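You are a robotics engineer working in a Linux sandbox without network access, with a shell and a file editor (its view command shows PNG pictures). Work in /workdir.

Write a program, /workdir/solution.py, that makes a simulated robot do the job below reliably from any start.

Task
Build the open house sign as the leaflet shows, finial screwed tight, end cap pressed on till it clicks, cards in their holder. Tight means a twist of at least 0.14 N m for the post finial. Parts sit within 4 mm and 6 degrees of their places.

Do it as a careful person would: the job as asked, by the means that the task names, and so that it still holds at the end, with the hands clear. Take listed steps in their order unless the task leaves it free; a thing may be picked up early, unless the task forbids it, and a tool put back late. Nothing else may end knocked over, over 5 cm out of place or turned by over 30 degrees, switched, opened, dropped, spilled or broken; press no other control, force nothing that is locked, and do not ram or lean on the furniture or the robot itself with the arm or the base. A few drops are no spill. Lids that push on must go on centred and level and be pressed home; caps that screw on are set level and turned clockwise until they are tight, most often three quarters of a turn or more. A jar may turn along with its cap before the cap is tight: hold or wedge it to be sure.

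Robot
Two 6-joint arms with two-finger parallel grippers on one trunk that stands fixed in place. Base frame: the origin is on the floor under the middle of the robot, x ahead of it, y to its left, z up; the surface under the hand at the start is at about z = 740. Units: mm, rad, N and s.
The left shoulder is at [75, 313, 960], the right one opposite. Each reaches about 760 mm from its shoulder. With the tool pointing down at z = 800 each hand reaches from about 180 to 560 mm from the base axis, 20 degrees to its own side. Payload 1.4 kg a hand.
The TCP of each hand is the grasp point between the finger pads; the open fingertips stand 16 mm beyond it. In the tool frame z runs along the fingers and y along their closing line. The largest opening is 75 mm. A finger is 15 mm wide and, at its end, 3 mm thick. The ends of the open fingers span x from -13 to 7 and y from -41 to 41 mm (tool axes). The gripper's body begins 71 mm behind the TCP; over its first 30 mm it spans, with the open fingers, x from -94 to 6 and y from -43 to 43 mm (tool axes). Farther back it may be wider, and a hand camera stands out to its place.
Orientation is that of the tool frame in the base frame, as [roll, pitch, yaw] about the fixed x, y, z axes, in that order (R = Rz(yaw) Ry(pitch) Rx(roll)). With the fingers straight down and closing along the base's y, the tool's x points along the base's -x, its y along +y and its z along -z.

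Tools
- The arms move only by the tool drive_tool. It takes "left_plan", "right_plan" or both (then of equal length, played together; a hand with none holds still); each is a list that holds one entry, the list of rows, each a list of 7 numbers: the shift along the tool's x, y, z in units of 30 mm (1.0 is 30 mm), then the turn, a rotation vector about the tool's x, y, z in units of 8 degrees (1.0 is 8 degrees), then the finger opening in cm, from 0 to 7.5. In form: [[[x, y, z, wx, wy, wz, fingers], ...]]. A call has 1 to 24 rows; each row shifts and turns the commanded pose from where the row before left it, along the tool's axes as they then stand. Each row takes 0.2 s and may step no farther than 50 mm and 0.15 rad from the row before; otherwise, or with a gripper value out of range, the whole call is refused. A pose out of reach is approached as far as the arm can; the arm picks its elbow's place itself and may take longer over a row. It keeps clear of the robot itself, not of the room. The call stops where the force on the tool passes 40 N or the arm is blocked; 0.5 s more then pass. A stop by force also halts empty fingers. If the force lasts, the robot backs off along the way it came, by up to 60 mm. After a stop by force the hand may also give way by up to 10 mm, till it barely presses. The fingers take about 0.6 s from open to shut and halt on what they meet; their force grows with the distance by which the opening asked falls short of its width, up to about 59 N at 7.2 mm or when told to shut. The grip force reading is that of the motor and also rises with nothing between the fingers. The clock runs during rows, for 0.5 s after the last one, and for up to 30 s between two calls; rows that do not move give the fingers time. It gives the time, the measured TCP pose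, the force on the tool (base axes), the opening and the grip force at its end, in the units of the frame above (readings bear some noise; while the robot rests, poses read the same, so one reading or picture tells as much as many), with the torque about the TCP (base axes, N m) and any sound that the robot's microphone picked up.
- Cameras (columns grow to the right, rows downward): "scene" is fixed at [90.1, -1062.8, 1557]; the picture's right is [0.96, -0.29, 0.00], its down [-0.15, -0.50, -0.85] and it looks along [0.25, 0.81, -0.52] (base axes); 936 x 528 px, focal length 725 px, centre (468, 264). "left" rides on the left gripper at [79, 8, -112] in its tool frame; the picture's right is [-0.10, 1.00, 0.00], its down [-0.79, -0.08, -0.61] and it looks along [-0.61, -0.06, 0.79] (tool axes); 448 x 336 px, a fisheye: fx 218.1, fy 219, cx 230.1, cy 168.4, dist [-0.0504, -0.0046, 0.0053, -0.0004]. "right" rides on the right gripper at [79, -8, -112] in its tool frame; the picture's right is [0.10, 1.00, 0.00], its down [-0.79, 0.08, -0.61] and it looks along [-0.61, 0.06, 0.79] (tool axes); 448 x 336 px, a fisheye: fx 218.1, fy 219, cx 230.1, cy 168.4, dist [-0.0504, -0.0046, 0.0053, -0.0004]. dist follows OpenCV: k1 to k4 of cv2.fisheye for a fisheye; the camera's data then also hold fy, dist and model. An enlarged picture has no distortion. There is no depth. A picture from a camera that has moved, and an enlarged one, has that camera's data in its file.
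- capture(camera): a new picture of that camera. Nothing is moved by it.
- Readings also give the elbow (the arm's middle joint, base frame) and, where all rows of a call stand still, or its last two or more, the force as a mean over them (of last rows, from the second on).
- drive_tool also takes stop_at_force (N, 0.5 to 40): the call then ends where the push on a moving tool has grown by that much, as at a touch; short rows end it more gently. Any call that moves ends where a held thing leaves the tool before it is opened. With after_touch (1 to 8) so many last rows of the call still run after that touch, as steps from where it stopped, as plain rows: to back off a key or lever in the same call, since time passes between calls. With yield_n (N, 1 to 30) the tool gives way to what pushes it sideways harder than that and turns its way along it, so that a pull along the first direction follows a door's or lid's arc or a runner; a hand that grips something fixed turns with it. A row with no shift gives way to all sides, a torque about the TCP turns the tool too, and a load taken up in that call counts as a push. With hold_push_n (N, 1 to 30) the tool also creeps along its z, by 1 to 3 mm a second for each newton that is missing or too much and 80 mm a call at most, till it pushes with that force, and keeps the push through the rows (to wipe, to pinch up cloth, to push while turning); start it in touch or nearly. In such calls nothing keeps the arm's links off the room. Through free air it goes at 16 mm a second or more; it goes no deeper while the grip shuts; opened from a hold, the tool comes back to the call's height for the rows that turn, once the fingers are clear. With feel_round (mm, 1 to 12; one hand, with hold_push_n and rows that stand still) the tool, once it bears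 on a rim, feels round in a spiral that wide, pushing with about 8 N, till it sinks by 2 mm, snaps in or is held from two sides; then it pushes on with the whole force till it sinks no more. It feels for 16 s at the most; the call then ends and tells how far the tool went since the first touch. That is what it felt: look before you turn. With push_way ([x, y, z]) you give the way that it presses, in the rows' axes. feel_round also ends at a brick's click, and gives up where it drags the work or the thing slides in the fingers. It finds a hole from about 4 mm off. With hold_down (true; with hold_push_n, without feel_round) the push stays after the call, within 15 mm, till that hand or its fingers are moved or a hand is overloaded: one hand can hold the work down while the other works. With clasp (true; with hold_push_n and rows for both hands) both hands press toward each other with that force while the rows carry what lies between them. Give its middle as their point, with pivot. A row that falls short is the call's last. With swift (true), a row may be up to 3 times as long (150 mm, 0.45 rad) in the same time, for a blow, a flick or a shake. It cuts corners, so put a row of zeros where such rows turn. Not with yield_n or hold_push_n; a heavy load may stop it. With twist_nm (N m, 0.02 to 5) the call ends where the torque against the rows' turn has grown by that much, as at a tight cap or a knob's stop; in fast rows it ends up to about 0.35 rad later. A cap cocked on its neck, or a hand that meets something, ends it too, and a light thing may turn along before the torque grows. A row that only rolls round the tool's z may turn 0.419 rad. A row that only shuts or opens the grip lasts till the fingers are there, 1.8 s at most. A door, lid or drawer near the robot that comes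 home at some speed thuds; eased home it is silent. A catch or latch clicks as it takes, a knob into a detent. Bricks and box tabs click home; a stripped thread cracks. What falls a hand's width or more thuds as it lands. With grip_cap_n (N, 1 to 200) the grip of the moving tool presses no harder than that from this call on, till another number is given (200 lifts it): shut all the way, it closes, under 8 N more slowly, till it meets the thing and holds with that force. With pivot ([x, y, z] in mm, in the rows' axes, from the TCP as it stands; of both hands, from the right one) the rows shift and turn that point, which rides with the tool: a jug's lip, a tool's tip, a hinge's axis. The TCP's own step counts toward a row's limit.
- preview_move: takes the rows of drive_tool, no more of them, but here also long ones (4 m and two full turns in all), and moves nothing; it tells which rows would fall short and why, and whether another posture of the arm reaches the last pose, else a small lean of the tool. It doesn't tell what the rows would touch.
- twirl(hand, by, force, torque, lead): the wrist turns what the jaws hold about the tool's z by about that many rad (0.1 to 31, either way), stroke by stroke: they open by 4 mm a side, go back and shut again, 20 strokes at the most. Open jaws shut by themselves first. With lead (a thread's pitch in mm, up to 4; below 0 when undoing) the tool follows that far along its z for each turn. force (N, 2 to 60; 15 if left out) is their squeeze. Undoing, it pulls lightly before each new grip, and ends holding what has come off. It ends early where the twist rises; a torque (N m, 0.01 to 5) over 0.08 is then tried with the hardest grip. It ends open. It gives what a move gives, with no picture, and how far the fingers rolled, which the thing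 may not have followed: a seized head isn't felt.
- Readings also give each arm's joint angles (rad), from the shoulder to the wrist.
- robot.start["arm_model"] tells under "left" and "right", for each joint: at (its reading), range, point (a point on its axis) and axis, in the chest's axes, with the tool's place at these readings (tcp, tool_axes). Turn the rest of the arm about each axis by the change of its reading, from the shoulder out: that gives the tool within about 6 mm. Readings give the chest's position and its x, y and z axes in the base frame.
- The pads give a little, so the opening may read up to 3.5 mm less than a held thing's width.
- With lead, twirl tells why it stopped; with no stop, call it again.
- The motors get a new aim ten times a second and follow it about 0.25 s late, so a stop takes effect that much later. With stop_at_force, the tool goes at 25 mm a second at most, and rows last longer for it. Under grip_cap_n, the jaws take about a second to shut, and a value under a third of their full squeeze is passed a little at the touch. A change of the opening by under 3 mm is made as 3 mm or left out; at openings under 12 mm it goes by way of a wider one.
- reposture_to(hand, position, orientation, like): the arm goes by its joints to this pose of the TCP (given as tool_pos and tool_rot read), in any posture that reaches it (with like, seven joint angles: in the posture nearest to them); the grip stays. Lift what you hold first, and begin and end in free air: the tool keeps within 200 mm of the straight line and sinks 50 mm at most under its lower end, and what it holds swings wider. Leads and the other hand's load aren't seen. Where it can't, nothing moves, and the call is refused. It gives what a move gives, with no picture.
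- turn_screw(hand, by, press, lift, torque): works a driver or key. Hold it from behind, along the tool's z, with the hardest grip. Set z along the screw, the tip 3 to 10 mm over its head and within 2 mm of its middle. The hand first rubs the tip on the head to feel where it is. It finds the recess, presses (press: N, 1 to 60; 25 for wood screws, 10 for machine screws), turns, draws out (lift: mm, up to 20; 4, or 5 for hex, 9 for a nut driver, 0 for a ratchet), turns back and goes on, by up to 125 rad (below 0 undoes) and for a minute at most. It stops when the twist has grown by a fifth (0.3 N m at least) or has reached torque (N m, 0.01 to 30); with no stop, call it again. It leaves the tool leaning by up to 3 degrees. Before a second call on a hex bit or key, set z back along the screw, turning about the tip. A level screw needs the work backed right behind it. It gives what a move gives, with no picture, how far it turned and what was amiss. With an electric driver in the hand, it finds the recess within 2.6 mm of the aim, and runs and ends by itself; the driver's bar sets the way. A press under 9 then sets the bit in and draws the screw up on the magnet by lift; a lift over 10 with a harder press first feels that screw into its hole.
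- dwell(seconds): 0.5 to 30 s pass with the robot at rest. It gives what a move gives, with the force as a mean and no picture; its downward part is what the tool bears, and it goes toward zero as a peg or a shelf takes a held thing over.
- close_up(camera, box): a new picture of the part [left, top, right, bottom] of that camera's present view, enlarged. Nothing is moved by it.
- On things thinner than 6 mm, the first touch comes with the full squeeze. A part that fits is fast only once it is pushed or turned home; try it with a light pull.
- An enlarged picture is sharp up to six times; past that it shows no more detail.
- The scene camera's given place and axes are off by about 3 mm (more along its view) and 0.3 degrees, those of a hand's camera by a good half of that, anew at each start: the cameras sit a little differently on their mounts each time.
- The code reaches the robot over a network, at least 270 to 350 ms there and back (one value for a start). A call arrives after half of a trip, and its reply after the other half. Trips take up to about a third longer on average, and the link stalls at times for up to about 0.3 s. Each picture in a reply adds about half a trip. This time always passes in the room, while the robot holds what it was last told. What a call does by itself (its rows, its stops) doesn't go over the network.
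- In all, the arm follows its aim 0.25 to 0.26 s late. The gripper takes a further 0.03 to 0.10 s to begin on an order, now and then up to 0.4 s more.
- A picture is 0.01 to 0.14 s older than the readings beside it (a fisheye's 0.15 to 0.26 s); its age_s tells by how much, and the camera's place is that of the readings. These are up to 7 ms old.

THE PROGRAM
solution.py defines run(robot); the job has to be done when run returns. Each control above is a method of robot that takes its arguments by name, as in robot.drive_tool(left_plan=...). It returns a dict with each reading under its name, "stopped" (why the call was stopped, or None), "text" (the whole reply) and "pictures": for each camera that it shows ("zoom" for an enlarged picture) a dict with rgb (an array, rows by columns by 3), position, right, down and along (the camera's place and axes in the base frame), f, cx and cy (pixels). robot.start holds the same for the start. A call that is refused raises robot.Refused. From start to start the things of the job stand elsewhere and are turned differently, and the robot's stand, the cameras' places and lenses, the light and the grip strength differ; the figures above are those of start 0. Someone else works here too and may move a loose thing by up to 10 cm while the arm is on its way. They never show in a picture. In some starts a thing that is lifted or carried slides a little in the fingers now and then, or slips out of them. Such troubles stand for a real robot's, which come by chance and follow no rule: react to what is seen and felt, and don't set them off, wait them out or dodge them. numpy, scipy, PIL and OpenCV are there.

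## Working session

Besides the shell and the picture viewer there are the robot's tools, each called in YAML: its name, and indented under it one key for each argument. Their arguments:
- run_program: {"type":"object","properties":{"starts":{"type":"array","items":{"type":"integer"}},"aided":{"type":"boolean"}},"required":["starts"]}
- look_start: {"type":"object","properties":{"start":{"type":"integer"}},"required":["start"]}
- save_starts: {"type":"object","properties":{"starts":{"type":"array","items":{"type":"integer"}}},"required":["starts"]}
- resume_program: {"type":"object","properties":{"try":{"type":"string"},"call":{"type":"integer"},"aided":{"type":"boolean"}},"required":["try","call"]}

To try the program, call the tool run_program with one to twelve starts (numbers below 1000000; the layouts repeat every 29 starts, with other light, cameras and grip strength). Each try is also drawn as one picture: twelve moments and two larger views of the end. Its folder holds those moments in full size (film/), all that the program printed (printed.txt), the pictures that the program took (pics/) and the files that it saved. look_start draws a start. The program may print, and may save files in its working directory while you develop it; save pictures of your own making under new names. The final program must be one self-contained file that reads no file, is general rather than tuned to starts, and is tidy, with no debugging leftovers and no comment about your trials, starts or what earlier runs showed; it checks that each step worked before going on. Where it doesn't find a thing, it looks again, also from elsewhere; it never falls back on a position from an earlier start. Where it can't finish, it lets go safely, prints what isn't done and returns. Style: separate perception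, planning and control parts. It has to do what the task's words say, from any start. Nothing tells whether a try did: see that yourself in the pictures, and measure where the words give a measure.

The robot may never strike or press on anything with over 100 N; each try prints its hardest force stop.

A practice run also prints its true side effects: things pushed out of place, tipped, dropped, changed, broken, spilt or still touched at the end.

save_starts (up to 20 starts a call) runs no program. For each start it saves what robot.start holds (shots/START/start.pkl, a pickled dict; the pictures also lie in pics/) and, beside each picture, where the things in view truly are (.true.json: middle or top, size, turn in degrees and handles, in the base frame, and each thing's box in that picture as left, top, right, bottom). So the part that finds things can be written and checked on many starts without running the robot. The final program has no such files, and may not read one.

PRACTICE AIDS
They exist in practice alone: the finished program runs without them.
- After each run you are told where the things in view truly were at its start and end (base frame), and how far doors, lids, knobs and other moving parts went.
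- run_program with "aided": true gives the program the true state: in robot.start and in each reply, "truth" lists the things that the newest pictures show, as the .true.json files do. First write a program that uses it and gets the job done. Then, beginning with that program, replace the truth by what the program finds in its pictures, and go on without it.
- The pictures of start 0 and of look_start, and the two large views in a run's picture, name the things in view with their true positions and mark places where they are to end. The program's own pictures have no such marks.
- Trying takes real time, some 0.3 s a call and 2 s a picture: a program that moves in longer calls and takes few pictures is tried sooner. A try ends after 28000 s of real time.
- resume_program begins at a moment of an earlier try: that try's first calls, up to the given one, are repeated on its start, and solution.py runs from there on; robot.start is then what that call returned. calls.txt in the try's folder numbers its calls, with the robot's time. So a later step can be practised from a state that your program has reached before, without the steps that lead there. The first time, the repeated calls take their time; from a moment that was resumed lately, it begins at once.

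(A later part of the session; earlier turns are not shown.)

```bash
cd /workdir && cat src/70_job.py
```

```text
# ======================================================================================
# The job
# ======================================================================================

SOUGHT = ("base", "rack", "leaflet", "panel", "rider", "holder", "arm", "post", "cards", "finial", "cap", "peg")
ATTEMPTS, MOVES = 7, 8  # for one step, and for one attempt
SHIFTING = ("arm", "panel", "rider")  # the parts that a shake of the sign may move in their seats
THREAD, PITCH, MOST_TURNS = 6.0, 1.0, 16  # the finial's thread: its length, its pitch, and the turns allowed for it
TWIST = 0.2  # N m: well over the 0.14 asked for, and well under what turns the base


class Worker:
    """Fetches parts and brings them to their seats."""

    def __init__(self, robot):
        self.belief = RobotBelief(robot.start)
        self.eyes, self.hands = Eyes(robot, self.belief), Hands(robot, self.belief)
        self.reseats, self.tight, self.upset, self.last_goal = dict.fromkeys(STEPS, 0), False, False, None
        self.trail = {side: [] for side in SIDES}  # joint angles by which a hand gets back into free air

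    # ---- how far the sign has got

    @property
    def built(self):
        return [name for name in ("base", *STEPS) if self.belief.hangs_on(name, "base")]

    def off_seat(self, name):
        """How far a part is short of its seat, how far beside its way in, and how far turned."""
        part = PARTS[name]
        at = inv(self.belief[part.host]) @ self.belief[name]
        shift = apply(at, part.shape.middle) - apply(part.seat, part.shape.middle)
        turn = swing(at[:3, 2], part.seat[:3, 2]) if part.round else rotvec((inv(part.seat) @ at @ part.turns)[:, :3, :3])
        return -shift @ part.way, norm(np.cross(shift, part.way)), np.min(norm(turn))

    def is_engaged(self, name):
        """Whether a part stands free and well on its way in."""
        if not {name, PARTS[name].host} <= {*self.belief.local} or self.belief.parent[name] in SIDES:
            return False
        short, aside, turn = self.off_seat(name)
        return abs(short) < min(0.7 * PARTS[name].travel, 45) and aside < 8 and turn < 12 * DEG

    def sits(self, name):
        """Whether a part is in its seat; at first it has to be well within the 4 mm allowed."""
        if not self.is_engaged(name):
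            return False
        if name in ("cap", "finial"):
            return name == "finial" or self.hands.clicked
        short, aside, _ = self.off_seat(name)
        return np.hypot(short, 0.7 * aside) < min(2.5 + 0.3 * self.reseats[name], 3.4)

    def is_done(self, name):
        return name in self.built and self.sits(name) and (name != "finial" or self.tight)

    # ---- getting about

    def obstacles(self, side):
        load = self.belief.load(side)
        return surroundings(self.belief.poses(), load and load[0]) + self.belief.bodies(OTHER[side])

    def go_if_free(self, side, goal):
        """Takes an arm to a posture. False, with nothing moved, if no free way is found."""
        belief, space = self.belief, Space(self.obstacles(side))
        arm, gap, load = belief.arms[side], max(belief.gap[side], self.hands.opening[side]), belief.load(side)
        if Space(belief.bodies(OTHER[side])).of_arm(arm, goal[None], gap, load)[0] < 0:
            return False
        if path := find_path(arm, space, gap, load, belief.q[side], goal):
            self.trail[side] = np.vstack([joint_line(*leg, 40) for leg in zip([belief.q[side], *path], path)])
            self.hands.go(side, path, pace=0.8 if load else 1.0)
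            self.trail[side] = path[-1:]
        return bool(path)

    def park(self, side):
        return np.abs(self.belief.q[side] - PARKED[side]).max() < 0.1 or self.go_if_free(side, PARKED[side])

    def retreat(self, side):
        trail, self.trail[side] = self.trail[side], []
        if len(trail):
            for q in trail[norm(trail - self.belief.q[side]).argmin()::-1][:3]:
                self.hands.reach(side, self.belief.arms[side].tool(q), step=6)

    def travel(self, side, goal):
        """Takes an arm to a posture; empty hands that bar the way are parked first."""
        self.last_goal = side, goal
        for idle in ((), (OTHER[side],), (side, OTHER[side])):
            for each in idle:
                if not self.belief.load(each):
                    self.park(each)
            if self.go_if_free(side, goal):
                return
        raise Trouble(f"the {side} arm finds no free way")

    def make_room(self, side, tools):
        """Parks the other arm if it is near poses that this hand is to take."""
        q = self.belief.arms[side].solve(np.array(tools))[0]
        if Space(self.belief.bodies(OTHER[side])).of_arm(self.belief.arms[side], q, WIDEST).min() < AMPLE:
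            self.travel(OTHER[side], PARKED[OTHER[side]])

    # ---- looking

    def allow_play(self, kept=0.6):
        for name in self.built[1:]:
            self.belief.fade(name, kept, PLAY[name])

    def check_sign(self, views, strict=True):
        """Corrects the belief by what views show of the sign. True if they show it."""
        self.allow_play(0.95)
        base = self.belief["base"]
        sighting = self.eyes.best_fit(views, self.built, [on_table(base, mm, mm / 3) for mm in (0.2, 5, 15)])
        sighting = self.eyes.recalibrated(sighting, views, self.built)
        if sighting.merit > Eyes.SEEN:
            self.belief.adopt(sighting.belief)
        elif strict and sighting.expected > 120 and sighting.found < 0.25:
            raise Trouble("the sign isn't where it was")
        return sighting.merit > Eyes.SEEN

    def survey(self, wanted, rounds=1):
        """Looks the table over from one pair of lookouts after another, till the wanted parts are found."""
        unsure, missed = [name for name in SOUGHT if self.belief.parent.get(name) is None], {*wanted} & {*self.belief.slots}
        for k in range(6):
            waiting = [(side, LOOKOUTS[side][order[k % 3]]) for side, order in zip(SIDES, ((0, 1, 2), (1, 0, 2)))
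                       if not self.belief.load(side)]
            for side, lookout in waiting * 2:
                self.hands.opening[side] = WIDEST
                if np.abs(self.belief.q[side] - lookout).max() > 0.1 and not self.go_if_free(side, lookout):
                    self.park(side)
            views = [self.eyes.overview(camera) for camera in ("scene", *SIDES)]
            known = "base" in self.belief.local
            if "base" in unsure and (known and self.check_sign(views, strict=False)
                                     or self.eyes.find("base", views if known or k > 1 else views[:1], surely=k < 3)):
                unsure.remove("base")
            if "base" not in unsure:
                for view in views[1:]:
                    self.check_sign([view], strict=False)
                if "bench" not in self.belief.local:
                    self.belief.put("bench", self.belief["base"], spread(0, 0))
                for name in set(self.belief.poses()) - {*unsure, *self.built, "bench", "leaflet"}:
                    self.eyes.follow(views, [name], [spread(0, 0)])
                unsure = [name for name in unsure if not self.eyes.find(name, views, name in wanted, surely=name in missed and k < 2)]
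            trace("UNSURE", k, unsure)
            if k >= rounds - 1 and not {"base", *wanted} & {*unsure}:
                break
        return unsure

    def check_lying(self, name, camera):
        """Corrects the pose of a loose part; if it is hidden from all cameras, it is taken to have stayed."""
        shape, at = PARTS[name].shape, self.belief[name]
        views = [self.eyes.whole(camera)] + self.eyes.close(camera, apply(at, shape.middle), min(shape.radius, 60) + 15)
        self.check_sign(views)
        doubts = [on_table(at, mm, degrees, tilt, shape.middle) for mm, degrees, tilt in ((0.5, 0.5, 0), (6, 8, 1), (13, 15, 1))]
        if (seen := self.eyes.follow(views, [name], doubts)) is None:
            seen = self.eyes.follow(self.eyes.close_ups(name, at), [name], doubts)
        if seen is False:
            raise Trouble(f"the {name} isn't where it should lie")
        self.check_marks(name, views)

    def check_marks(self, name, views):
        if self.eyes.is_misread(name, views):
            raise Trouble(f"the {name} is another way round than it seemed")

    def has_lost(self, name, side):
        return self.belief.gap[side] < min(width for _, _, width, _ in PARTS[name].pinches) - 3.6

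    def check_held(self, name, side, views):
        if self.has_lost(name, side):
            raise Trouble(f"the {name} has slipped out of the hand")
        back = adjoint(inv(self.belief.local[name]))
        slips = [spread((0.5, 0.15, 0.5), (0.3, 1, 0.3)), spread((3, 1, 3), (1.5, 5, 1.5)),
                 spread((8, 1, 8), (3, 15, 3))]
        sighting, names = self.eyes.best_fit(views, [name], [back @ slip @ back.T for slip in slips]), [name, *self.built]
        if sighting.merit > 0.2:
            self.belief.adopt(sighting.belief)
        if 0 < sighting.merit < Eyes.RECOGNISED:
            together = fit(self.belief, views, names)
            if (better := self.eyes.recalibrated(together, views, names)) is not together:
                self.belief.adopt(better.belief)
        self.check_marks(name, views)

    def look_at_held(self, name, side):
        shape = PARTS[name].shape
        middle = apply(self.belief[name], shape.middle)
        views = [self.eyes.whole(side), *self.eyes.close(side, self.belief[side][:3, 3], shape.radius + 20)]
        for camera in ("scene", OTHER[side]):
            if self.eyes.in_sight(camera, apply(self.belief[name], part_skin(name)), name) > 0.3:
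                views += self.eyes.close(camera, middle, shape.radius + 20)
        self.check_sign(views)
        self.check_held(name, side, views)

    # ---- taking

    def close_on(self, name, side, grasp):
        width = grasp.widths[0]
        gap = self.hands.grip(side, 0, 200 if name != "cards" else 25 if width < 20 else 10)
        trace("gap", gap, width)
        if not width - 4 < gap < width + 2.5:
            raise Trouble(f"the fingers shut to {gap:.0f} mm on the {name}")
        held = self.belief.relative(name, side)[0]
        pinch = apply(held, grasp.tools[0][:3, 3])
        held = shifted(turned(held, swing(held[:3, :3] @ grasp.tools[0][:3, 1], Y), pinch), -pinch[1] * Y)
        back = adjoint(inv(held))
        self.belief.put(name, held, back @ spread(1.5, (1.5, 2, 1.5)) @ back.T, side)

    def come_up(self, name, move, look):
        """Brings the open fingers round a part; look checks where the part is."""
        side = move.side
        self.belief.reframe(name, move.part)
        on_part = inv(self.belief[name]) @ move.part @ move.grasp.tools[0]

        def tool_at(depth):
            return self.belief[name] @ on_part @ pose(depth * Z)

        roomy = Space(self.obstacles(side)).of_hand(tool_at(-APPROACH)[None], 50)[0] > 8
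        self.hands.opening[side] = max(move.gap, 50 * roomy)
        self.travel(side, self.hands.joints_for(side, tool_at(-APPROACH)))
        look()
        self.hands.opening[side] = move.gap
        if Space(surroundings(self.belief.poses(), name)).of_hand(tool_at(0)[None], move.gap)[0] < -4:
            raise Trouble(f"the {name} has moved to where the hand has no room")
        glide = Glide(self.hands, side, side, tool_at)
        glide.home_in(10 - APPROACH, 2.5, tries=2)
        glide.steer_to(-16)
        glide.steer_to(-6)
        look()
        glide.home_in(0, 1.0, tries=3)

    def take(self, name, move):
        side, tool = move.side, move.part @ move.grasp.tools[0]
        self.make_room(side, [tool, tool @ pose(-APPROACH * Z)])
        self.come_up(name, move, functools.partial(self.check_lying, name, side))
        self.close_on(name, side, move.grasp)
        lifts = LIFT * np.outer((1, 2, 3), Z)
        free = Space(self.obstacles(side)).clearance(shifted(self.belief[name], lifts), part_skin(name)) > 0
        self.hands.reach(side, shifted(self.belief[side], lifts[free.argmax()]), step=6)
        self.trail[side] = []
        self.look_at_held(name, side)
        trace("held", unscrew(self.belief.local[name] @ move.grasp.tools[0]) / (1, 1, 1, DEG, DEG, DEG))

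    def come_up_to_sign(self, name, move):
        def look():
            self.check_sign([self.eyes.whole(move.side), *self.eyes.close(move.side, self.belief[move.side][:3, 3], 80)])

        if not np.isfinite(move.cost):
            raise Trouble(f"the {name} can't be held")
        self.come_up(name, move, look)

    def hold_post(self, move):
        self.come_up_to_sign("post", move)
        self.hands.grip(move.side, 0)

    def let_go(self, side):
        self.hands.grip(side, max(self.belief.gap[side] + OPEN_TO_LEAVE + 2, 16))
        self.hands.reach(side, self.belief[side] @ pose(-APPROACH * Z), step=8)
        self.trail[side] = []

    def hand_over(self, name, side, move):
        def look():
            middle, radius = apply(self.belief[name], PARTS[name].shape.middle), PARTS[name].shape.radius + 10
            self.check_held(name, side, [view for camera in SIDES for view in self.eyes.close(camera, middle, radius)]
                            + [self.eyes.whole(move.side)])

        tool = move.part @ inv(self.belief.local[name])
        self.make_room(side, [tool])
        self.travel(side, self.hands.joints_for(side, tool))
        self.come_up(name, replace(move, part=self.belief[name]), look)
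        self.close_on(name, move.side, move.grasp)
        self.let_go(side)
        self.look_at_held(name, move.side)

    def set_down(self, name, side, move):
        def tool_at(depth):
            return shifted(move.part, -depth * Z) @ inv(self.belief.local[name])

        self.make_room(side, [tool_at(-LIFT), tool_at(0)])
        self.travel(side, self.hands.joints_for(side, tool_at(-LIFT)))
        self.look_at_held(name, side)
        glide = Glide(self.hands, side, side, tool_at)
        for depth in (-16, -9, -4):
            glide.steer_to(depth)
        glide.press_to(1, 1.5)
        glide.relax()
        lying = shifted(move.part, (self.belief[name] - move.part)[:3, 3] * (1, 1, 0))
        self.belief.put(name, lying, on_table(lying, 2, 3, 0.5))
        self.let_go(side)
        self.check_lying(name, side)

    def lay_down(self, side):
        name = self.belief.load(side)[0]
        move = self.routes(name).any_set_down(side, self.grasp_in(side))
        if not np.isfinite(move.cost):
            raise Trouble(f"the {name} can't be laid down")
        self.set_down(name, side, move)

    def shove(self, name, move):
        side, way = move.side, unit(move.step)
        start = shifted(move.tool, -RUN_UP * way)
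        self.make_room(side, [start])
        self.travel(side, self.hands.joints_for(side, shifted(start, APPROACH * Z)))
        on_part = inv(self.belief[name]) @ start
        self.check_lying(name, side)
        self.hands.grip(side, 0)
< truncated lines 300-471 >
...e, part.travel - part.spare)
        except Trouble:
            if glide.depth > safe_depth:
                leave()
            raise
        leave()
        self.let_go(glide.side)
        self.inspect([name], (None, glide.side, OTHER[glide.side]))

    def inspect(self, names, resting_hands=(*SIDES, "left")):
        """Looks for parts on the sign, from one viewpoint after another; what isn't seen there has to be sought."""
        self.allow_play()
        for side in resting_hands:
            middles = np.array([apply(self.belief[name], PARTS[name].shape.middle) for name in names])
            if side:
                self.watch(side, (middles[:, None] + 20 * (circle(5) + Z)).reshape(-1, 3), [self.belief[side]], Z)
            views = self.views_of(middles.mean(0), "left", np.clip(max(PARTS[name].shape.radius for name in names), 60, 110))
            self.check_sign(views)
            slides = {name: np.abs(PARTS[name].way @ PARTS[name].seat[:3, :3]) * PARTS[name].travel / 12 for name in names}
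            names = [name for name in names if not self.eyes.follow(views, [name], [PLAY[name], spread(4 + slides[name], 3)])]
            for name in slides.keys() - {*names}:
                self.check_marks(name, views)
            trace("SIGN", {name: f"{self.off_seat(name)[0]:.1f}/{self.off_seat(name)[1]:.1f}" for name in slides}, sign_truth())
            if not names:
                return
        self.belief.hang(names[-1], None)
        raise Trouble(f"the {names[-1]} isn't seen on the sign")

    def review(self, *more):
        if names := [name for name in self.built if name in SHIFTING + more]:
            self.inspect(names)

    def reseat(self, name):
        """Takes hold again of a part that is off its seat."""
        belief = self.belief
        self.reseats[name] += 1
        move = plan_regrasp(name, {side: arm for side, arm in belief.arms.items() if not belief.load(side)}, belief.poses())
        trace("MOVE", name, "reseat", move.side, move.cost, *np.divide(self.off_seat(name), (1, 1, DEG)))
        if np.isfinite(move.cost):
            tools = move.part @ move.grasp.tools @ pose(np.outer((0, -APPROACH), Z))
            self.make_room(move.side, tools)
            self.watch(move.side, tools[0, :3, 3] + 30 * circle(5), tools, Z)
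        self.come_up_to_sign(name, move)
        self.close_on(name, move.side, move.grasp)
        belief.reframe(name, belief[PARTS[name].host] @ PARTS[name].seat)
        self.seat(name, Glide(self.hands, move.side, name, functools.partial(self.on_way_in, name), PARTS[name].noses[-1]))

    def press_on(self, name, glide, goal):
        """Presses a part on till it clicks, while the other hand holds the post and pushes back."""
        belief, hands, side, other = self.belief, self.hands, glide.side, OTHER[glide.side]
        glide.relax()
        self.hold_post(plan_brace({other: belief.arms[other]}, belief.poses(), glide.point, glide.way))
        hands.grip(side, 0)
        at_ease = dict(hands.aim)
        bends = {side: glide.push(1), other: -hands.bends(other, belief[other][:3, 3]) @ glide.way}
        for force in (8, 16, *range(22, 70, 5)):
            hands.drive({hand: at_ease[hand] + np.linspace(force - 4, force, 4)[:, None] * bends[hand] for hand in SIDES})
            trace("cap", force, glide.depth, glide.miss(glide.depth), [hands.reply[f"{hand}_contact_force"] for hand in SIDES])
            if hands.clicked or max(norm(hands.reply[f"{hand}_contact_force"]) for hand in SIDES) > 34:
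                break
        hands.relax(*SIDES)
        self.allow_play()
        self.look_at_joint(name, glide, pressing=True)
        self.let_go(other)
        if not hands.clicked:
            raise Trouble(f"the {name} doesn't click")

    def set_on(self, name, glide, goal):
        """Sets a part down on the start of its thread."""
        self.push_home(name, glide, goal - THREAD)

    def tighten(self, name):
        """Turns a part clockwise, stroke by stroke, till it is down on its host and withstands the twist.

        It breaks off if the strokes shake the panel out of its place.
        """
        belief, hands, part = self.belief, self.hands, PARTS[name]
        move, stroke = plan_stroke(name, belief.arms, belief.poses())
        if not stroke:
            raise Trouble(f"no hand can turn the {name}")
        side, angles = move.side, np.linspace(0, stroke, int(stroke / (7 * DEG)) + 2)
        trace("stroke", side, move.cost, stroke / DEG, move.grasp.tools[0][2])
        turns = (inv(belief[part.host] @ part.seat) @ move.part)[:3, :3] @ axis_turns(2, -angles)

        def height():
            return (belief.local[name] - part.seat)[2, 3]

        def tools():
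            return belief[part.host] @ part.seat @ pose(height() * Z, turns) @ move.grasp.tools[0]

        def track():
            """The joints for a stroke that keeps the post leaning as it does, so that it won't fall back when let go."""
            lean = belief["base"][:3, 0]
            give = belief.arms[side].compliance(hands.joints_for(side, tools()), belief[name][:3, 3]) @ lean
            return hands.joints_for(side, shifted(tools(), np.linspace(0.4, 1, len(angles))[:, None] * (0.7 * lean + 0.6 * give)))

        def look():
            self.allow_play()
            belief.loosen(name, spread((0, 0, 0.5), 0))
            self.check_sign(self.views_of(belief[name][:3, 3], side) + self.eyes.close_ups("panel", belief["panel"], 1))
            trace("height", height(), [f"{self.off_seat(each)[0]:.1f}" for each in SHIFTING if each in self.built], sign_truth())

        self.park(OTHER[side])
        self.watch(side, belief[name][:3, 3] + 25 * circle(5), [*tools()[::4], *tools()[::4] @ pose(-APPROACH * Z)], Z)
        self.come_up(name, move, look)
        for order in (1, -1):  # an idle stroke shows how the arm errs along it
            hands.go(side, track()[::order])
            look()
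        withstood, panel_sat = 0, self.sits("panel")
        for count in range(1, int(MOST_TURNS * 2 * np.pi / stroke)):
            nearly_down = height() < 1.3 * PITCH
            squeeze, pace, twist = (19, 0.3, TWIST) if nearly_down else (14, 1, 3 * TWIST)
            hands.grip(side, 0, squeeze)
            q = track()
            stop = hands.drive({side: q[1:] + hands.lead(side, np.diff(q, axis=0))}, pace, twist_nm=twist)
            reached = norm(q - belief.q[side]).argmin()
            withstood = withstood + 1 if nearly_down and "torque" in stop and angles[reached] < 35 * DEG else 0
            trace("turn", count, angles[reached] / DEG, withstood, stop[25:60])
            self.tight = withstood == 3
            if self.tight:
                return self.let_go(side)
            hands.grip(side, move.gap)
            hands.go(side, q[reached::-1])
            belief.local[name] = shifted(belief.local[name], -PITCH * angles[reached] / (2 * np.pi) * Z * (not nearly_down))
            if count % 3 == 0:
                look()
                if panel_sat and not withstood and abs(self.off_seat("panel")[0]) > 3:
                    return self.let_go(side)
        raise Trouble(f"the {name} doesn't get tight")

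    # ---- the course of the job

    def routes(self, name, slack=0.0):
        return Routes(name, self.belief.arms, self.belief.poses(), slack=slack)

    def grasp_in(self, side):
        return Grasps(inv(self.belief.load(side)[1])[None], np.array([self.belief.gap[side] + 1]), np.zeros(1))

    def make_move(self, name, routes_with):
        """Makes the next move along routes, if need be with narrower margins, and tells its kind."""
        side = self.belief.parent[name]
        for each in SIDES:
            if each != side and self.belief.load(each):
                self.lay_down(each)
        for slack in (0.0, 2.0):
            routes = routes_with(slack)
            move = routes.next_move(side, self.grasp_in(side)) if side else routes.first_move()
            if np.isfinite(move.cost):
                break
        else:
            move = routes.any_set_down(side, self.grasp_in(side)) if side else routes.best_shove()
        trace("MOVE", name, move.kind, side or move.side, move.cost, slack or "", "staging" * isinstance(routes, Staging))
        if not np.isfinite(move.cost):
            raise Trouble(f"no way is found to bring the {name} to its place")
        if side:
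            {"place": self.place, "hand over": self.hand_over, "set down": self.set_down}[move.kind](name, side, move)
        else:
            {"take": self.take, "shove": self.shove}[move.kind](name, move)
        checkpoint(self, name + " " + move.kind)
        return move.kind

    def install(self, name):
        """Does one step of the leaflet."""
        for _ in range(MOVES):
            if not self.is_engaged(name) and name in self.belief.parent.values():
                raise Trouble(f"the {name} is out of its seat, with other parts on it")
            if self.belief.parent[name] not in SIDES:
                self.belief.hang(name, PARTS[name].host if self.is_engaged(name) else None)
            if self.sits(name):
                break
            if self.is_engaged(name):
                self.reseat(name)
            else:
                self.make_move(name, functools.partial(self.routes, name))
        else:
            raise Trouble(f"the {name} doesn't get to its place")
        trace("PLACED", name, *np.divide(self.off_seat(name), (1, 1, DEG)))
        if name == "finial":
            self.tighten(name)
        if name not in ("arm", "panel", "holder"):
            self.review()
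        checkpoint(self, name + " installed")

    def stage(self, name, base):
        """Moves a part to a better spot if the sign would shut it in, or the base run into it on its way to a pose."""
        def later(slack):
            poses = self.belief.poses()
            return Routes(name, self.belief.arms, foreseen(poses, base, name), surroundings(poses, name), slack)

        def staging(slack):
            return Staging(later(slack), self.belief.poses())

        for _ in range(MOVES):
            if not self.belief.parent[name] and name not in in_way_of_base(self.belief.poses(), base):
                cost = later(0).first_move().cost
                if cost < 18 or np.isfinite(cost) and cost < staging(0).first_move().cost + 4:
                    return
            if self.make_move(name, staging) == "set down":
                return

    def come_clear(self):
        """Gets both hands into free air, the empty one first."""
        for side in sorted(SIDES, key=lambda each: bool(self.belief.load(each))):
            load = self.belief.load(side)
            if load and self.has_lost(load[0], side):
                self.belief.forget(load[0])
            elif not load and self.belief.gap[side] > self.hands.opening[side] + 3:
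                self.let_go(side)
            self.retreat(side)

    def attempt(self, action, name, *arguments):
        """Does something with a part, after a mishap first looking round. True if nothing has gone wrong."""
        try:
            if self.upset or not {"base", name} <= {*self.belief.local}:
                self.come_clear()
                if missing := {"base", name} & {*self.survey([name])}:
                    raise Trouble(f"the {missing.pop()} isn't found")
            self.upset = False
            action(name, *arguments)
        except Trouble as trouble:
            trace("TROUBLE", trouble)
            print(f"At the {name}: {trouble}.")
            self.upset = True
            if self.last_goal:
                self.belief.arms[self.last_goal[0]].shunned.append(self.last_goal[1])
        else:
            for arm in self.belief.arms.values():
                arm.shunned.clear()
        self.last_goal = None
        return not self.upset

    def complete(self, name):
        """Does a step, and puts right what comes undone of the earlier ones meanwhile. True if the step is done."""
        attempts = {**dict.fromkeys(self.built[1:], 3), name: ATTEMPTS}
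        while undone := [each for each, left in attempts.items() if left and not self.is_done(each)]:
            attempts[undone[0]] -= 1
            if not self.attempt(self.install, undone[0]):
                with contextlib.suppress(Trouble):
                    self.come_clear()
                    self.review(undone[0])
                    holding = self.belief.parent.get(undone[0])
                    if holding in SIDES and PARTS[undone[0]].steady and attempts[undone[0]] % 2:
                        self.lay_down(holding)
        return self.is_done(name)

    def bring_near(self, name, goal):
        for _ in range(2):
            if not alike(goal, self.belief[name], 6, 1.8) and not is_handy(self.belief.arms, self.belief.poses()):
                self.slide_base(goal)

    def clear_the_way(self, base):
        for name in STEPS[2:]:
            if PARTS[name].steady and name in self.belief.local:
                any(self.attempt(self.stage, name, base) for _ in range(2))

    def build(self):
        """Goes through the leaflet's steps in their order, till one can't be done."""
        if not self.belief.poses():
            with contextlib.suppress(Trouble):
                for side in SIDES:
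                    self.hands.renew_aim(side)
                for side in SIDES:
                    self.park(side)
                self.survey(SOUGHT, 3)
        trace("SURVEYED", [n + off_truth(n, T)[3:] for n, T in self.belief.poses().items()])
        checkpoint(self, "surveyed")
        if not any(self.attempt(lambda name: None, "base") for _ in range(3)):
            return
        base = plan_base(self.belief.arms, self.belief.poses())
        stays = alike(base, self.belief["base"], 0.1, 0.1)
        trace("BASE", difference(base, self.belief["base"])[[0, 1, 5]] / (1, 1, DEG))
        for name in STEPS:
            if name not in DEV.get("todo", STEPS) or self.is_done(name): continue
            if name in ("post", "peg"):
                self.clear_the_way(self.belief["base"] if stays else base)
            if name == "peg":
                any(self.attempt(self.bring_near, "base", base) for _ in range(2))
            if not self.complete(name):
                return

    def stand_down(self):
        """Lays down whatever is still held, and takes the hands away."""
        with contextlib.suppress(Trouble):
            self.come_clear()
        for side in sorted(SIDES, key=lambda each: bool(self.belief.load(each))):
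            with contextlib.suppress(Trouble):
                if self.belief.load(side):
                    self.lay_down(side)
            with contextlib.suppress(Trouble):
                self.travel(side, PARKED[side])


def run(robot):
    worker = Worker(robot)
    worker.build()
    worker.stand_down()
    undone = [name for name in STEPS if not worker.is_done(name)]
    print(f"Not done: {', '.join(undone)}." if undone else "The sign is built.")
```

```bash
cd /workdir && sed -n 296,475p src/70_job.py
```

```text
        self.travel(side, self.hands.joints_for(side, shifted(start, APPROACH * Z)))
        on_part = inv(self.belief[name]) @ start
        self.check_lying(name, side)
        self.hands.grip(side, 0)
        Glide(self.hands, side, side, lambda depth: shifted(self.belief[name] @ on_part, -depth * Z)).home_in(0, 2, tries=2)
        self.hands.reach(side, shifted(self.belief[name] @ on_part, RUN_UP * way + move.step), step=4)
        self.hands.reach(side, shifted(self.belief[side], APPROACH * Z - RUN_UP * way))
        self.belief.put(name, move.part, on_table(move.part, 6, 12, 0.5))
        self.survey([name])

    def slide_base(self, goal):
        """Draws the base to a goal by its post; each pull adds what is seen to be left undone by the arm's bending."""
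        belief, hands = self.belief, self.hands
        move = plan_slide(belief.arms, belief.poses(), goal)
        if not np.isfinite(move.cost) or in_way_of_base(belief.poses(), goal):
            raise Trouble("the base can't be drawn closer")
        side = move.side
        self.park(OTHER[side])
        self.hold_post(move)
        asked, hold = belief["base"], belief.relative(side, "base")[0]
        for count in range(10):
            asked, before, hand = nudged(asked, (0.8 if count else 1) * difference(goal, belief["base"])), asked, belief[side]
            track = np.array([between(before, asked, k / 8) for k in range(1, 9)])
            hands.drive({side: hands.joints_for(side, track @ hold) + hands.droop[side]}, pace=0.12)
            belief.local["base"] = nudged(belief["base"], difference(belief[side] @ inv(hold), hand @ inv(hold)) * (1, 1, 0, 0, 0, 0.7))
            belief.loosen("base", on_table(belief["base"], 4, 3))
            self.allow_play()
            self.check_sign(self.eyes.close("scene", belief["base"][:3, 3], 150))
            trace("slide", difference(goal, belief["base"])[[0, 1, 5]] / (1, 1, DEG), difference(goal, belief[side] @ inv(hold)) / (1, 1, 1, DEG, DEG, DEG), hands.reply[f"{side}_contact_force"], hands.reply[f"{side}_torque"], belief.gap[side], off_truth("base", belief["base"]))
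            if alike(goal, belief["base"], 4, 1):
                break
        hands.relax(side)
        self.let_go(side)
        belief.loosen("base", on_table(belief["base"], 2, 1))
        self.survey([])

    # ---- placing

    def watch(self, side, spots, tools, way):
        """Brings the other hand's camera to see spots from across this hand's line of sight."""
        belief, other, arm = self.belief, OTHER[side], self.belief.arms[side]
        if belief.load(other):
            return
        sweep = [body for q in arm.solve(np.array(tools))[0] for body in arm.bodies(q, belief.gap[side] + OPEN_TO_LEAVE)]
        own = unit(belief[f"{side} camera"][:3, 3] - spots.mean(0))
        blind = unit(own - way * (own @ way))
        options = viewpoints(belief, other, spots, self.obstacles(other), self.obstacles(other) + sweep,
                             lambda ways: -1.5 * (ways @ blind) ** 2 - (ways @ own) ** 2 + 2 * np.minimum(ways[:, 2], 0.55))
        self.hands.opening[other] = WIDEST
        any(self.go_if_free(other, q) for q in options[:4])

    def views_of(self, spot, side, radius=60):
        views = [view for camera in (side, OTHER[side]) for view in (self.eyes.whole(camera), *self.eyes.close(camera, spot, radius))]
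        if self.eyes.in_sight("scene", spot + 25 * circle(8)) > 0.4:
            views += self.eyes.close("scene", spot, radius + 20)
        return views

    def look_at_joint(self, name, glide, pressing=False):
        self.belief.loosen(glide.side, pressing * spread(1.5, 0.6))
        views = self.views_of(glide.point, glide.side)
        self.check_sign(views)
        self.check_held(name, glide.side, views)
        trace("seen", glide.depth, glide.miss(glide.depth), difference(self.belief[name], glide.pose_at(0) @ glide.askew)[3:] / DEG)

    def look_under_load(self, name, glide):
        """How deep a part is seen to be, and how far beside its way, while the arm bends under a push."""
        unbent = self.belief.local[glide.side]
        self.allow_play()
        self.look_at_joint(name, glide, pressing=True)
        self.allow_play()
        seen = glide.depth, glide.aside
        self.belief.local[glide.side] = unbent
        self.belief.loosen(glide.side, spread(0.5, 0.15))
        return seen

    def free_corners(self, name, glide):
        """The corners of a part's nose with which there is room to lead."""
        if PARTS[name].corner is None:
            return []
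        belief, side, options = self.belief, glide.side, glide.corners()
        tools = np.array([glide.leaning(corner) for corner in options]) @ inv(belief.local[name])
        costs = sweep_costs(belief.arms[side], Space(self.obstacles(side)), belief.gap[side],
                            [(glide.pose_at(depth) @ tools, 0) for depth in (-STANDOFF, 3)], slack=2.0)
        return list(itertools.compress(options, np.isfinite(costs)))

    def enter(self, name, glide, mouth):
        """Gets a part's nose into the mouth that lies at the given depth."""
        part, leads = PARTS[name], [] if mouth else self.free_corners(name, glide)
        enough, leads = mouth + part.bite, [*leads[:2], None, *leads[2:]]
        for attempt, corner in zip(range(8), itertools.cycle(leads)):
            if not mouth:
                glide.line_up(-STANDOFF, pose() if corner is None else glide.leaning(corner))
            glide.steer_to(mouth - 11)
            glide.steer_to(mouth - 8)
            self.look_at_joint(name, glide)
            glide.steer_to(mouth - 5)
            glide.home_in(mouth - 2.5, 0.6 if corner is None else 1.2)
            if corner is None:
                glide.press_to(mouth + 3, 1)
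            else:
                glide.edge_in(corner, min(10, part.travel + 2))
            if glide.depth < enough + 3:
                glide.asked = glide.depth - 2
                glide.press_to(min(glide.depth + 3, part.travel + 1), 2.5 + attempt / 5, 1 + attempt / 8)
            depth, aside = self.look_under_load(name, glide)
            if depth > enough and aside < 4.5:
                trace("ENTERED", name, attempt)
                return
            glide.back_to(mouth - STANDOFF)
        raise Trouble(f"the {name} doesn't go in")

    def push_home(self, name, glide, goal):
        """Pushes a part as deep as the goal; harder, and with a wiggle, only where it sticks.

        An aim far ahead of a stuck part cocks it, so each new push starts from a little behind it.
        """
        efforts, reached = [(2.5, 0), (3.5, 1), (4.5, 1.5), (5, 2), (6, 1.5), (6, 2.5), (7.5, 2)], glide.depth
        while efforts:
            before, reached = reached, glide.press_to(min(reached + 12, goal + 1), *efforts[0])
            if not glide.asked - 2 < reached < goal - 1:
                if (reached := self.look_under_load(name, glide)[0]) > goal - 1.2:
                    return glide.relax()
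                glide.asked = reached - 5
                efforts = efforts[int(reached < before + 3):]
        raise Trouble(f"the {name} doesn't go home")

    def slide_home(self, name, glide, goal):
        """Slides a part that has no stop to the goal, from either side, and a little past it, as shakes move it back."""
        if glide.depth < goal - 14:
            self.push_home(name, glide, goal - 9)
        for count in range(7):
            miss = goal + 0.7 - self.look_under_load(name, glide)[0]
            if abs(miss) < 0.7 + 0.1 * count:
                break
            glide.press_to(glide.asked + 0.8 * miss, 0, count // 4)
        glide.relax()

    def on_way_in(self, name, depth):
        part = PARTS[name]
        return self.belief[part.host] @ shifted(part.seat, (depth - part.travel) * part.way + part.lift * Z)

    def place(self, name, side, move):
        part, belief = PARTS[name], self.belief
        belief.reframe(name, belief[name] @ inv(move.part) @ belief[part.host] @ part.seat)
        way, goal = belief[part.host][:3, :3] @ part.way, part.travel - part.spare
        tools = [self.on_way_in(name, depth) @ inv(belief.local[name]) for depth in (-STANDOFF, goal / 2, goal)]
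        tools.append(tools[-1] @ pose(-APPROACH * Z))
        self.make_room(side, tools)
        self.travel(side, self.hands.joints_for(side, tools[0]))
        mouth = apply(belief[part.host] @ part.seat, part.noses[0]) - way * (part.travel + 4)
        self.watch(side, mouth + 12 * circle(5) @ rot(swing(Z, way)).T, tools, way)
        checkpoint(self, name + " lined up")
        glide = Glide(self.hands, side, name, functools.partial(self.on_way_in, name), part.noses[0])
        self.look_at_joint(name, glide)
        if not np.isfinite(self.routes(name).places(side, self.grasp_in(side), slack=3.5)[0].cost):
            raise Trouble(f"the {name} has turned too far in the hand")
        for glide.nose in np.array(part.noses, float):
            mouth = norm(glide.nose - part.noses[0])
            for station in (mouth / 2.5, mouth - STANDOFF) if mouth else ():
                self.push_home(name, glide, station)
            self.enter(name, glide, mouth)
        self.seat(name, glide, 0.73 * goal)

    def seat(self, name, glide, safe_depth=-np.inf):
        """Brings a part that has entered home, lets go of it and looks whether it stays.

        If it sticks, it is kept in the hand unless it is past the safe depth.
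        """
        def leave():
            trace("released at", *np.divide(self.off_seat(name), (1, 1, DEG)))
            short = 0 if part.spare else part.travel - glide.depth
            self.belief.put(name, shifted(part.seat, -short * part.way), spread(2, 1), part.host)

        part, bring = PARTS[name], {"panel": self.slide_home, "cap": self.press_on, "finial": self.set_on}
        try:
            bring.get(name, self.push_home)(name, glide, part.travel - part.spare)
        except Trouble:
            if glide.depth > safe_depth:
                leave()
            raise
```

```bash
cd /workdir && cat src/15_parts.py dev.py exp/r1.py
```

```text
# ======================================================================================
# Models: the parts of the sign
# ======================================================================================
# A part's frame is as in the finished sign: x along the sign's arm, z up.

TABLE_TOP = 740.0
TABLE_FRONT, TABLE_END = 280.0, 540.0  # how far the table reaches in front of the base, and to either side
UPRIGHT, ON_SIDE, ON_END, INVERTED = np.eye(3), rot(X * np.pi / 2), rot(-Y * np.pi / 2), rot(X * np.pi)


@dataclass
class Part:
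    """A part's looks, where it may be pinched, and how it joins its host."""

    shape: Shape
    paint: int                 # the colour by which it is found
    symmetry: int              # turns about z that leave it the same
    rests: tuple = (UPRIGHT,)  # ways to stand or lie, the usual one first
    pinches: tuple = ()        # (middle, closing line, width, cost)
    host: str = None
    seat: np.ndarray = None    # its pose in the host's frame
    way: np.ndarray = None     # the way in, in the host's frame
    travel: float = 0.0        # from the first touch to the seat
    noses: tuple = ((0, 0, 0),)  # the points of the part that enter, one after the other
    corner: tuple = None       # from the nose to a corner, if it is to enter corner first
    inset: tuple = (3.5,) * 3  # that corner is set this far inside the mouth
    hollow: bool = False       # the nose goes round its host, not into it
    steady: tuple = (0,)       # the costs of setting it down in the first of these ways
    bite: float = 4.0          # this deep in a mouth, it is surely in
    spare: float = 0.0         # it may be let go this far short of the seat
    lift: float = 0.0          # on its way in it rides this far above the seat
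    yaws: tuple = (0, 360)     # the range of degrees by which it may be turned in its usual rest
    footing: float = 0.0       # it first stands in the rack, this far above the table

    @property
    def round(self):
        return self.symmetry > 2

    @property
    def turns(self):
        return pose(axes=rot(np.arange(self.symmetry)[:, None] * Z * 2 * np.pi / self.symmetry))


def make_parts():
    base = Shape().block((-130, -65, 0), (130, 65, 22), BROWN, 3, [((-109.7, -52.7, 17), (-10.3, -25.3, 22))])
    base.block((-108, 2, 18), (-62, 48, 56), WHITE, 3, [((-99.3, 10.7, 18), (-70.7, 39.3, 56))])
    base.sticker((5, -49, 22.5), (115, -31, 22.5), LABEL, Z)
    bench = Shape().solid(corners((-900, 440, 0), (900, 500, 900)), ANY).solid(corners((565, -190, 0), (900, 440, 165)), ANY)
    rack = Shape().block((-80, -65, 0), (80, 65, 18), TAN, 1, [((-70.4, -53.2, 4), (21.3, -38.3, 18))])
    rack.hole((57.5, -30, 18), Z, 4.5)
    leaflet = Shape().wedge([(x, y, z) for x in (-210, 210) for y, z in ((-97, 1), (-95, 0), (50, 265), (52, 264))], WHITE)
    leaflet.solid(np.array([(side * x, y, z) for side in (-1, 1) for x, y, z in ((208, -94, 0), (190, 45, 240), (190, 96, 0))], float), ANY)
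    post = Shape().block((-14, -14, 0), (14, 14, 200), WHITE, 1.5, [((-14, -8.25, 150.2), (14, 8.25, 172.5))])
    post.rod(pose(), [(2.9, 200), (2.9, 210), (2, 211)], BRASS)
    arm = Shape().block((-56, -8, -28), (186, 8, 0), WHITE, 1, [((43, -2.85, -8), (130, 2.85, 0)),
                                                               ((-56, -8, -28), (0, 8, -22))])
    arm.hole((-39.5, 0, 0), Z, 4.1).rod(pose((186, 0, -14), ON_END.T), [(5, 0), (5, 8.6), (3.6, 10)], BRASS)
    arm.line(np.array([-56.0, -8, -22]), np.array([-56.0, 8, -22]), -X, -Z, 1)
    for side in (-Y, Y):
        arm.line(8 * side + (-56, 0, -22), 8 * side + (0, 0, -22), side, -Z, 1)
    arm.edges = arm.edges[arm.distance(arm.edges[:, :3]) < 0.5]
    peg = Shape().rod(pose(), [(2.7, 0), (3.85, 1.3), (3.85, 26)], BRASS).rod(pose(), [(8, 26), (8, 38), (6, 40)], BRASS)
    panel = Shape().block((-65, -2.5, 0), (65, 2.5, 79), TEAL, 0.5)
    for x in (-52, 52):
        panel.block((x - 5, -12.3, 85.7), (x + 5, 12.3, 122.7), BRASS, 1, [((x - 5, -9.15, 88.8), (x + 5, 9.15, 119.7))])
        panel.solid(corners((x - 4, -2.5, 79), (x + 4, 2.5, 85.7)), BRASS)
    cap = Shape().rod(pose(), [(15, 0), (15, 11.5)], BLACK).dome((0, 0, 11.5), (15, 15, 7.5), BLACK)
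    cap.edges = cap.edges[cap.edges[:, 2] < 1]
    rider = Shape().block((-42, -2.5, 0), (42, 2.5, 32), RED, 1)
    finial = Shape().rod(pose(), [(16, 0), (16, 11)], WHITE, 0.3).dome((0, 0, 27), (15, 15, 15), WHITE)
    finial.hole((0, 0, 0), -Z, 3.3)
    holder = Shape().block((-49, -13, 0), (49, 13, 28), TAN, 1, [((-45.5, -7.5, 4), (45.5, 7.5, 28))])
    cards = Shape().block((-44.5, -6.5, 0), (44.5, 6.5, 51), WHITE, 1)
    return {
        "base": Part(base, BROWN, 1),
        "bench": Part(bench, ANY, 1),  # the wall behind the table and the counter beside it, from where the base first lies
        "rack": Part(rack, TAN, 1),
        "leaflet": Part(leaflet, ANY, 1, yaws=(-180, -45)),
        "post": Part(post, WHITE, 2, (ON_END, ON_SIDE),
                     [((0, 0, z), line, 28, abs(z - 90) / 20) for z in (25, 80, 100, 120, 140, 185) for line in (X, Y)]
                     + [((0, 0, 160), Y, 28, 3.5)],
                     "base", pose((-85, 25, 12)), -Z, 44, corner=(14, 14, 0)),
        "arm": Part(arm, WHITE, 1, (UPRIGHT, ON_SIDE, ON_SIDE.T, INVERTED),
                    [((x, 0, -14), line, width, abs(x - 55) / 30) for x in (20, 45, 70, 95, 120, 145, 170)
                     for line, width in ((Y, 16), (Z, 28))],
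                    "post", pose((14, 0, 172.3)), -X, 56, [(-56, 0, -11)], (0, 8, 11)),
        "peg": Part(peg, BRASS, 24, (UPRIGHT, rot(X * 81 * DEG), INVERTED),
                    [((x, 0, 33 + abs(x) / 2), Y, 16, abs(x) / 2) for x in (-2, 0, 2)] + [((0, 0, 8), Y, 7.7, 1)],
                    "arm", pose((-39.5, 0, -26)), -Z, 26, steady=(5, 0), spare=10),
        "panel": Part(panel, TEAL, 1, (UPRIGHT, rot(X * 83.5 * DEG), rot(-X * 83.5 * DEG)),
                      [((x, 0, z), Y, width, cost) for x in (-52, 52)
                       for z, width, cost in ((106, 24.6, 0), (68, 5, 0.6), (40, 5, 1.5), (15, 5, 2.5))]
                      + [((x, y, 104.2), Z, 37, 12) for x in (-52, 52) for y in (-11.5, 11.5)]
                      + [((x, 0, 106), X, 10, 0.5) for x in (-52, 52)] + [((0, 0, 67), Y, 5, 0)],
                      "arm", pose((86.5, 0, -119.7)), -X, 156.5, [(-57, 0, 104.2), (47, 0, 104.2)], (0, 8, 14),
                      hollow=True, steady=(), lift=1.4, yaws=(-200, -20), footing=4),
        "cap": Part(cap, BLACK, 24, (UPRIGHT, ON_SIDE, INVERTED), [((0, 0, 8), Y, 30, 0), ((0, 0, 10), Y, 30, 0.2)],
                    "arm", pose((186, 0, -14), ON_END.T), -X, 10, bite=-1),
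        "rider": Part(rider, RED, 1, (UPRIGHT, ON_SIDE, ON_SIDE.T, INVERTED),
                      [((x, 0, 22), Y, 5, abs(x) / 60) for x in (-32, -16, 0, 16, 32)]
                      + [((x, y, 16), Z, 32, 2) for x in (-25, 25) for y in (-4, 4)],
                      "arm", pose((86.5, 0, -8)), -Z, 8, corner=(42, 2.5, 0), inset=(0, 2.5, 0),
                      steady=(4,), yaws=(-200, -20), footing=8),
        "finial": Part(finial, WHITE, 24, (rot(X * 93 * DEG), UPRIGHT), [((0, 0, 9), Y, 32, 0), ((0, 0, 28), Y, 30, 2)],
                       "post", pose((0, 0, 200)), -Z, 11, steady=(1, 0), bite=1.2),
        "holder": Part(holder, TAN, 2, (UPRIGHT, ON_SIDE, INVERTED),
                       [((x, 0, 16), Y, 26, abs(x) / 60) for x in (-36, -18, 0, 18, 36)]
                       + [((x, 0, 14), Z, 28, 1) for x in (-36, 0, 36)]
                       + [((x, y, 28), Y, 5.5, 12) for x in (-20, 20) for y in (-10.25, 10.25)],
                       "base", pose((-60, -39, 17)), -Z, 5, corner=(49, 13, 0), bite=2.5),
        "cards": Part(cards, WHITE, 2, (UPRIGHT, ON_SIDE),
                      [((x, 0, 38), Y, 13, abs(x) / 60) for x in (-32, -16, 0, 16, 32)]
                      + [((x, 0, 25.5), Z, 51, 6) for x in (-25, 25)],
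                      "holder", pose((0, 0, 4)), -Z, 24, corner=(44.5, 6.5, 0)),
    }


PARTS = make_parts()
# How far each part may shift and turn in its seat, in its own axes.
PLAY = {"post": spread(0.2, 0.6), "arm": spread((1, 0.2, 0.2), 0.6), "peg": spread(0.2, 1),
        "panel": spread((2.5, 2, 0.2), (1.2, 0.2, 0.6)), "cap": spread(0.1, 0.3), "rider": spread((1, 0.2, 0.2), (3, 0.3, 0.3)),
        "finial": spread(0.1, 0.3), "holder": spread(0.4, 0.4), "cards": spread(0.6, (2, 0.3, 0.7))}
# Patches with print or an opening, which tell apart poses that have the same outline.
MARKS = {"post": [((x, -12, 146), (x, 12, 177)) for x in (-14, 14)],
         "arm": [((45, -6, 0), (128, 6, 0)), ((-47, -6, 0), (-32, 6, 0))],
         "rider": [((-35, y, 20), (35, y, 27.5)) for y in (-2.5, 2.5)],
         "holder": [((-43, -11, 28), (43, 11, 28))],
         "cards": [((-38, y, 29), (38, y, 46)) for y in (-6.5, 6.5)],
         "cap": []}
RACK_SLOTS = {"panel": pose((0, 41.5, 4)), "rider": pose((-26, 0, 8))}
TABLE = (Shape().solid(corners((-400, -1500, 0), (1500, 1500, TABLE_TOP)), GREEN), pose())


def twins_of(name):
    """The motions that leave a part's bulk where it is, whatever becomes of its details."""
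    part = PARTS[name]
    bulk = np.vstack(list(itertools.compress(part.shape.hulls, np.equal(part.shape.paints, part.paint))))
    size, middle = np.ptp(bulk, axis=0), (bulk.min(0) + bulk.max(0)) / 2
    return [turned(pose(), turn.as_rotvec(), middle) for turn in Rotation.create_group("C2" if part.round else "O", "X")
            if np.abs(np.abs(turn.apply(size)) - size).max() < 3]


def cocked_poses(name):
    """Poses, in its host's frame, of a part that has tipped over to one side just after its first touch."""
    part = PARTS[name]
    at = shifted(part.seat, (3 - part.travel) * part.way)
    tilts = min(14 / part.shape.radius, 25 * DEG) * circle(4) @ rot(swing(Z, part.way)).T
    return np.array([turned(at, tilt, apply(at, part.noses[0])) for tilt in tilts])


def resting(name, rest):
    """The pose of a part that rests on the table with its middle over the origin."""
    shape = PARTS[name].shape
    return pose((TABLE_TOP - ((shape.vertices - shape.middle) @ rest[2]).min()) * Z, rest) @ pose(-shape.middle)


# ---- development only
import pickle, time, os, traceback
np.set_printoptions(precision=2, suppress=True, linewidth=200)
LIMIT = 4200
DEV = dict(log=None, n=0, calls=0, pics=0, t0=time.time(), truth={}, robot=None)
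def trace(*a):
    if DEV['log'] is None: DEV['log'] = open('trace.txt', 'w')
    print('%d %.0fs' % (DEV['calls'], time.time() - DEV['t0']), *[round(float(x), 2) if isinstance(x, (float, np.floating)) else x for x in a], file=DEV['log'], flush=True)
def overlay(belief, view, names):
    im = np.ascontiguousarray(view.picture.rgb.astype('u1')); poses = belief.poses()
    for n in names:
        p = Probes(view.picture, PARTS[n].shape, belief.relative(n, view.camera)[0], view.things(belief, poses, n), spread(0, 0), 260)
        if p.count:
            for u, v in zip(p.pixels, Match([p], [np.eye(6)]).pull(np.zeros(p.count))[0]):
                cv2.circle(im, tuple(int(x) for x in u * 16), 10, (0, 255, 0) if v > .35 else (255, 0, 255), -1, cv2.LINE_AA, 4)
    if im.shape[1] > 448: im = cv2.resize(im[:, 204:732], (448, 448), interpolation=cv2.INTER_AREA)
    return np.pad(im, ((0, 448 - len(im)), (0, 0), (0, 0)))
def trace_fit(belief, s, views, names):
    if not views or DEV.get('quiet'): return
    DEV['n'] += 1; n = names[0]; c = views[0].camera; m = PARTS[n].shape.middle
    a, b = belief.relative(n, c)[0], s.belief.relative(n, c)[0]
    trace('fit#%d' % DEV['n'], n + '+' * (len(names) - 1), 'n%d f%d w%d moved %.1fmm %.1fdeg' % (s.expected, 100 * s.found, 100 * s.weakest, norm(apply(a, m) - apply(b, m)), norm(difference(a, b)[3:]) / DEG))
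    if n != 'base' or s.found < .45 or DEV.get('all'):
        show = set(names) | {k for k in s.belief.poses() if k == 'base' or s.belief.parent[k] in PARTS}
        cv2.imwrite('f%03d.jpg' % DEV['n'], np.hstack([overlay(s.belief, v, show) for v in views])[..., ::-1])
def checkpoint(w, tag):
    keep = {k: v for k, v in vars(w).items() if k not in ('belief', 'eyes', 'hands', 'last_hold')}
    b = dict(vars(w.belief)); b['arms'] = {s: a.flaws for s, a in b['arms'].items()}
    pickle.dump((keep, b, w.eyes.tones, {k: getattr(w.hands, k) for k in ('aim', 'opening', 'droop')}, {**DEV['start']}), open('cp_%d.pkl' % DEV['calls'], 'wb'))
    trace('checkpoint', tag)
def restore(cls, robot, path):
    keep, b, tones, h, start = pickle.load(open(path, 'rb')); robot.start = DEV['start'] = start
    w = cls(robot); vars(w).update(keep); w.eyes.tones = tones; vars(w.hands).update(h)
    for s, f in b.pop('arms').items(): w.belief.arms[s].flaws = f
    vars(w.belief).update(b); DEV['calls'] = int(path.split('_')[-1][:-4]); return w
NAMES = {'sign base': 'base', 'sign parts rack': 'rack', 'sign post': 'post', 'sign arm': 'arm', 'brass locking peg': 'peg', 'hanging sign panel': 'panel', 'rider strip': 'rider', 'card holder': 'holder', 'sales card pack': 'cards', 'arm end cap': 'cap', 'post finial': 'finial', 'sign leaflet': 'leaflet'}
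def true_pose(t):
    n = NAMES[t['name']]; T = pose(np.r_[t['centre'][:2], 0], rot(Z * t['yaw'] * DEG)) @ resting(n, PARTS[n].rests[0])
    if n in ('panel', 'rider'): T[2, 3] = t['foot_top_z'][0]
    return T
def off_truth(n, at):
    if n not in DEV['truth']: return ''
    T = true_pose(DEV['truth'][n]); m = PARTS[n].shape.middle
    return 'off %.0fmm %.0fdeg' % (norm(apply(at, m) - DEV['truth'][n]['centre']), min(norm(difference(at @ u, T)[3:]) for u in PARTS[n].turns) / DEG)
def sign_truth():
    t = DEV['truth']; out = []
    if 'base' not in t: return ''
    x = rot(Z * t['base']['yaw'] * DEG)[:, 0]
    for a, b, d in (('post', 'base', -85), ('arm', 'post', 84), ('panel', 'arm', 16.5), ('rider', 'arm', 16.5)):
        if a in t and b in t and norm(np.subtract(t[a]['centre'], t[b]['centre'])[:2] - d * x[:2]) < 60: out.append('%s%+.1f' % (a[:2], np.subtract(t[a]['centre'], t[b]['centre']) @ x - d) + ('z%d' % t[a]['centre'][2] if a == 'rider' else ''))
    return 'true ' + ' '.join(out)
class Spy:
    def __init__(s, robot): s.r = robot; s.start = DEV['start'] = robot.start; s.Refused = robot.Refused; s.note(robot.start)
    def note(s, r):
        for t in r.get('truth', []):
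            if t['name'] in NAMES: DEV['truth'][NAMES[t['name']]] = t
    def __getattr__(s, name):
        def f(**k):
            if time.time() - DEV['t0'] > LIMIT: raise SystemExit('time limit')
            try: r = getattr(s.r, name)(**k)
            except s.Refused as e: trace('REFUSED', name, e); raise
            DEV['calls'] += 1; s.note(r)
            if 'chest axes' in r['text']:
                extra = r['text'].split('chest axes')[-1].split('\n')[1:]
                if extra: trace('TEXT', name, ' | '.join(extra)[:330])
            return r
        return f
def begin(robot):
    w=Worker(Spy(robot))
    for h in SIDES: w.hands.renew_aim(h)
    for h in SIDES: w.park(h)
    w.survey(SOUGHT,3)
    return w
def layout(robot):
    import json,glob
    for k in range(29):
        for f in glob.glob(f'/workdir/shots/{k}/pics/*scene.true.json'):
            d=json.load(open(f)); d=d if isinstance(d,list) else d['things']
            if sum(t['centre']==u['centre'] for t in d for u in robot.start.get('truth',[]) if t['name']==u['name'] and t['name'] in NAMES)>5: return k
def drop_test(w,names):
    """Drops parts on purpose, to see whether they are found and taken again."""
    B=w.belief; rnd=np.random.default_rng(DEV['layout'])
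    for n in names:
        def drop(n):
            while not B.parent[n]: w.make_move(n,functools.partial(w.routes,n))
            h=B.parent[n]
            for _ in range(300):
                spot=apply(B['base'],(rnd.uniform(-20,130),rnd.uniform(-110,-30),rnd.uniform(70,110)+(n=='panel')*40))
                T=turned(B[n],rnd.normal(size=3)*.5); T=shifted(T,spot-apply(T,PARTS[n].shape.middle))
                q,room=B.arms[h].solve(T@inv(B.local[n]))
                if room>.1 and Space(w.obstacles(h)).of_arm(B.arms[h],q[None],WIDEST,B.load(h))[0]>8: break
            w.travel(h,q); trace('DROP',n); w.hands.grip(h,60); B.forget(n)
        def fetch(n):
            trace('FOUND',n,B[n][2],DEV['truth'][n]['foot_top_z'])
            while not B.parent[n]: w.make_move(n,functools.partial(w.routes,n))
            w.lay_down(B.parent[n])
        w.attempt(drop,n); trace('FETCHED',n,w.attempt(fetch,n) or w.attempt(fetch,n))
def run(robot):
    k=DEV['layout']=layout(robot); todo=TODO if ':' not in ' '.join(TODO) else STEPS
    for t in ' '.join(TODO).split('/'):
        if ':' in t and str(k) in t.split(':')[0].split(): todo=t.split(':')[1].split()
    try:
        if todo[0]=='drop': return drop_test(begin(robot),todo[1:])
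        w=restore(Worker,Spy(robot),CP) if CP else Worker(Spy(robot))
        DEV['todo']=todo; w.build(); w.stand_down()
        w.eyes.whole('scene'); trace('END undone',[n for n in todo if not w.is_done(n)],sign_truth())
    except (Trouble,SystemExit) as e: trace('END',repr(e)); print(repr(e))
    except Exception as e: trace('END CRASH',repr(e),[(f.name,f.lineno) for f in traceback.extract_tb(e.__traceback__)[::-1][:6]])
```

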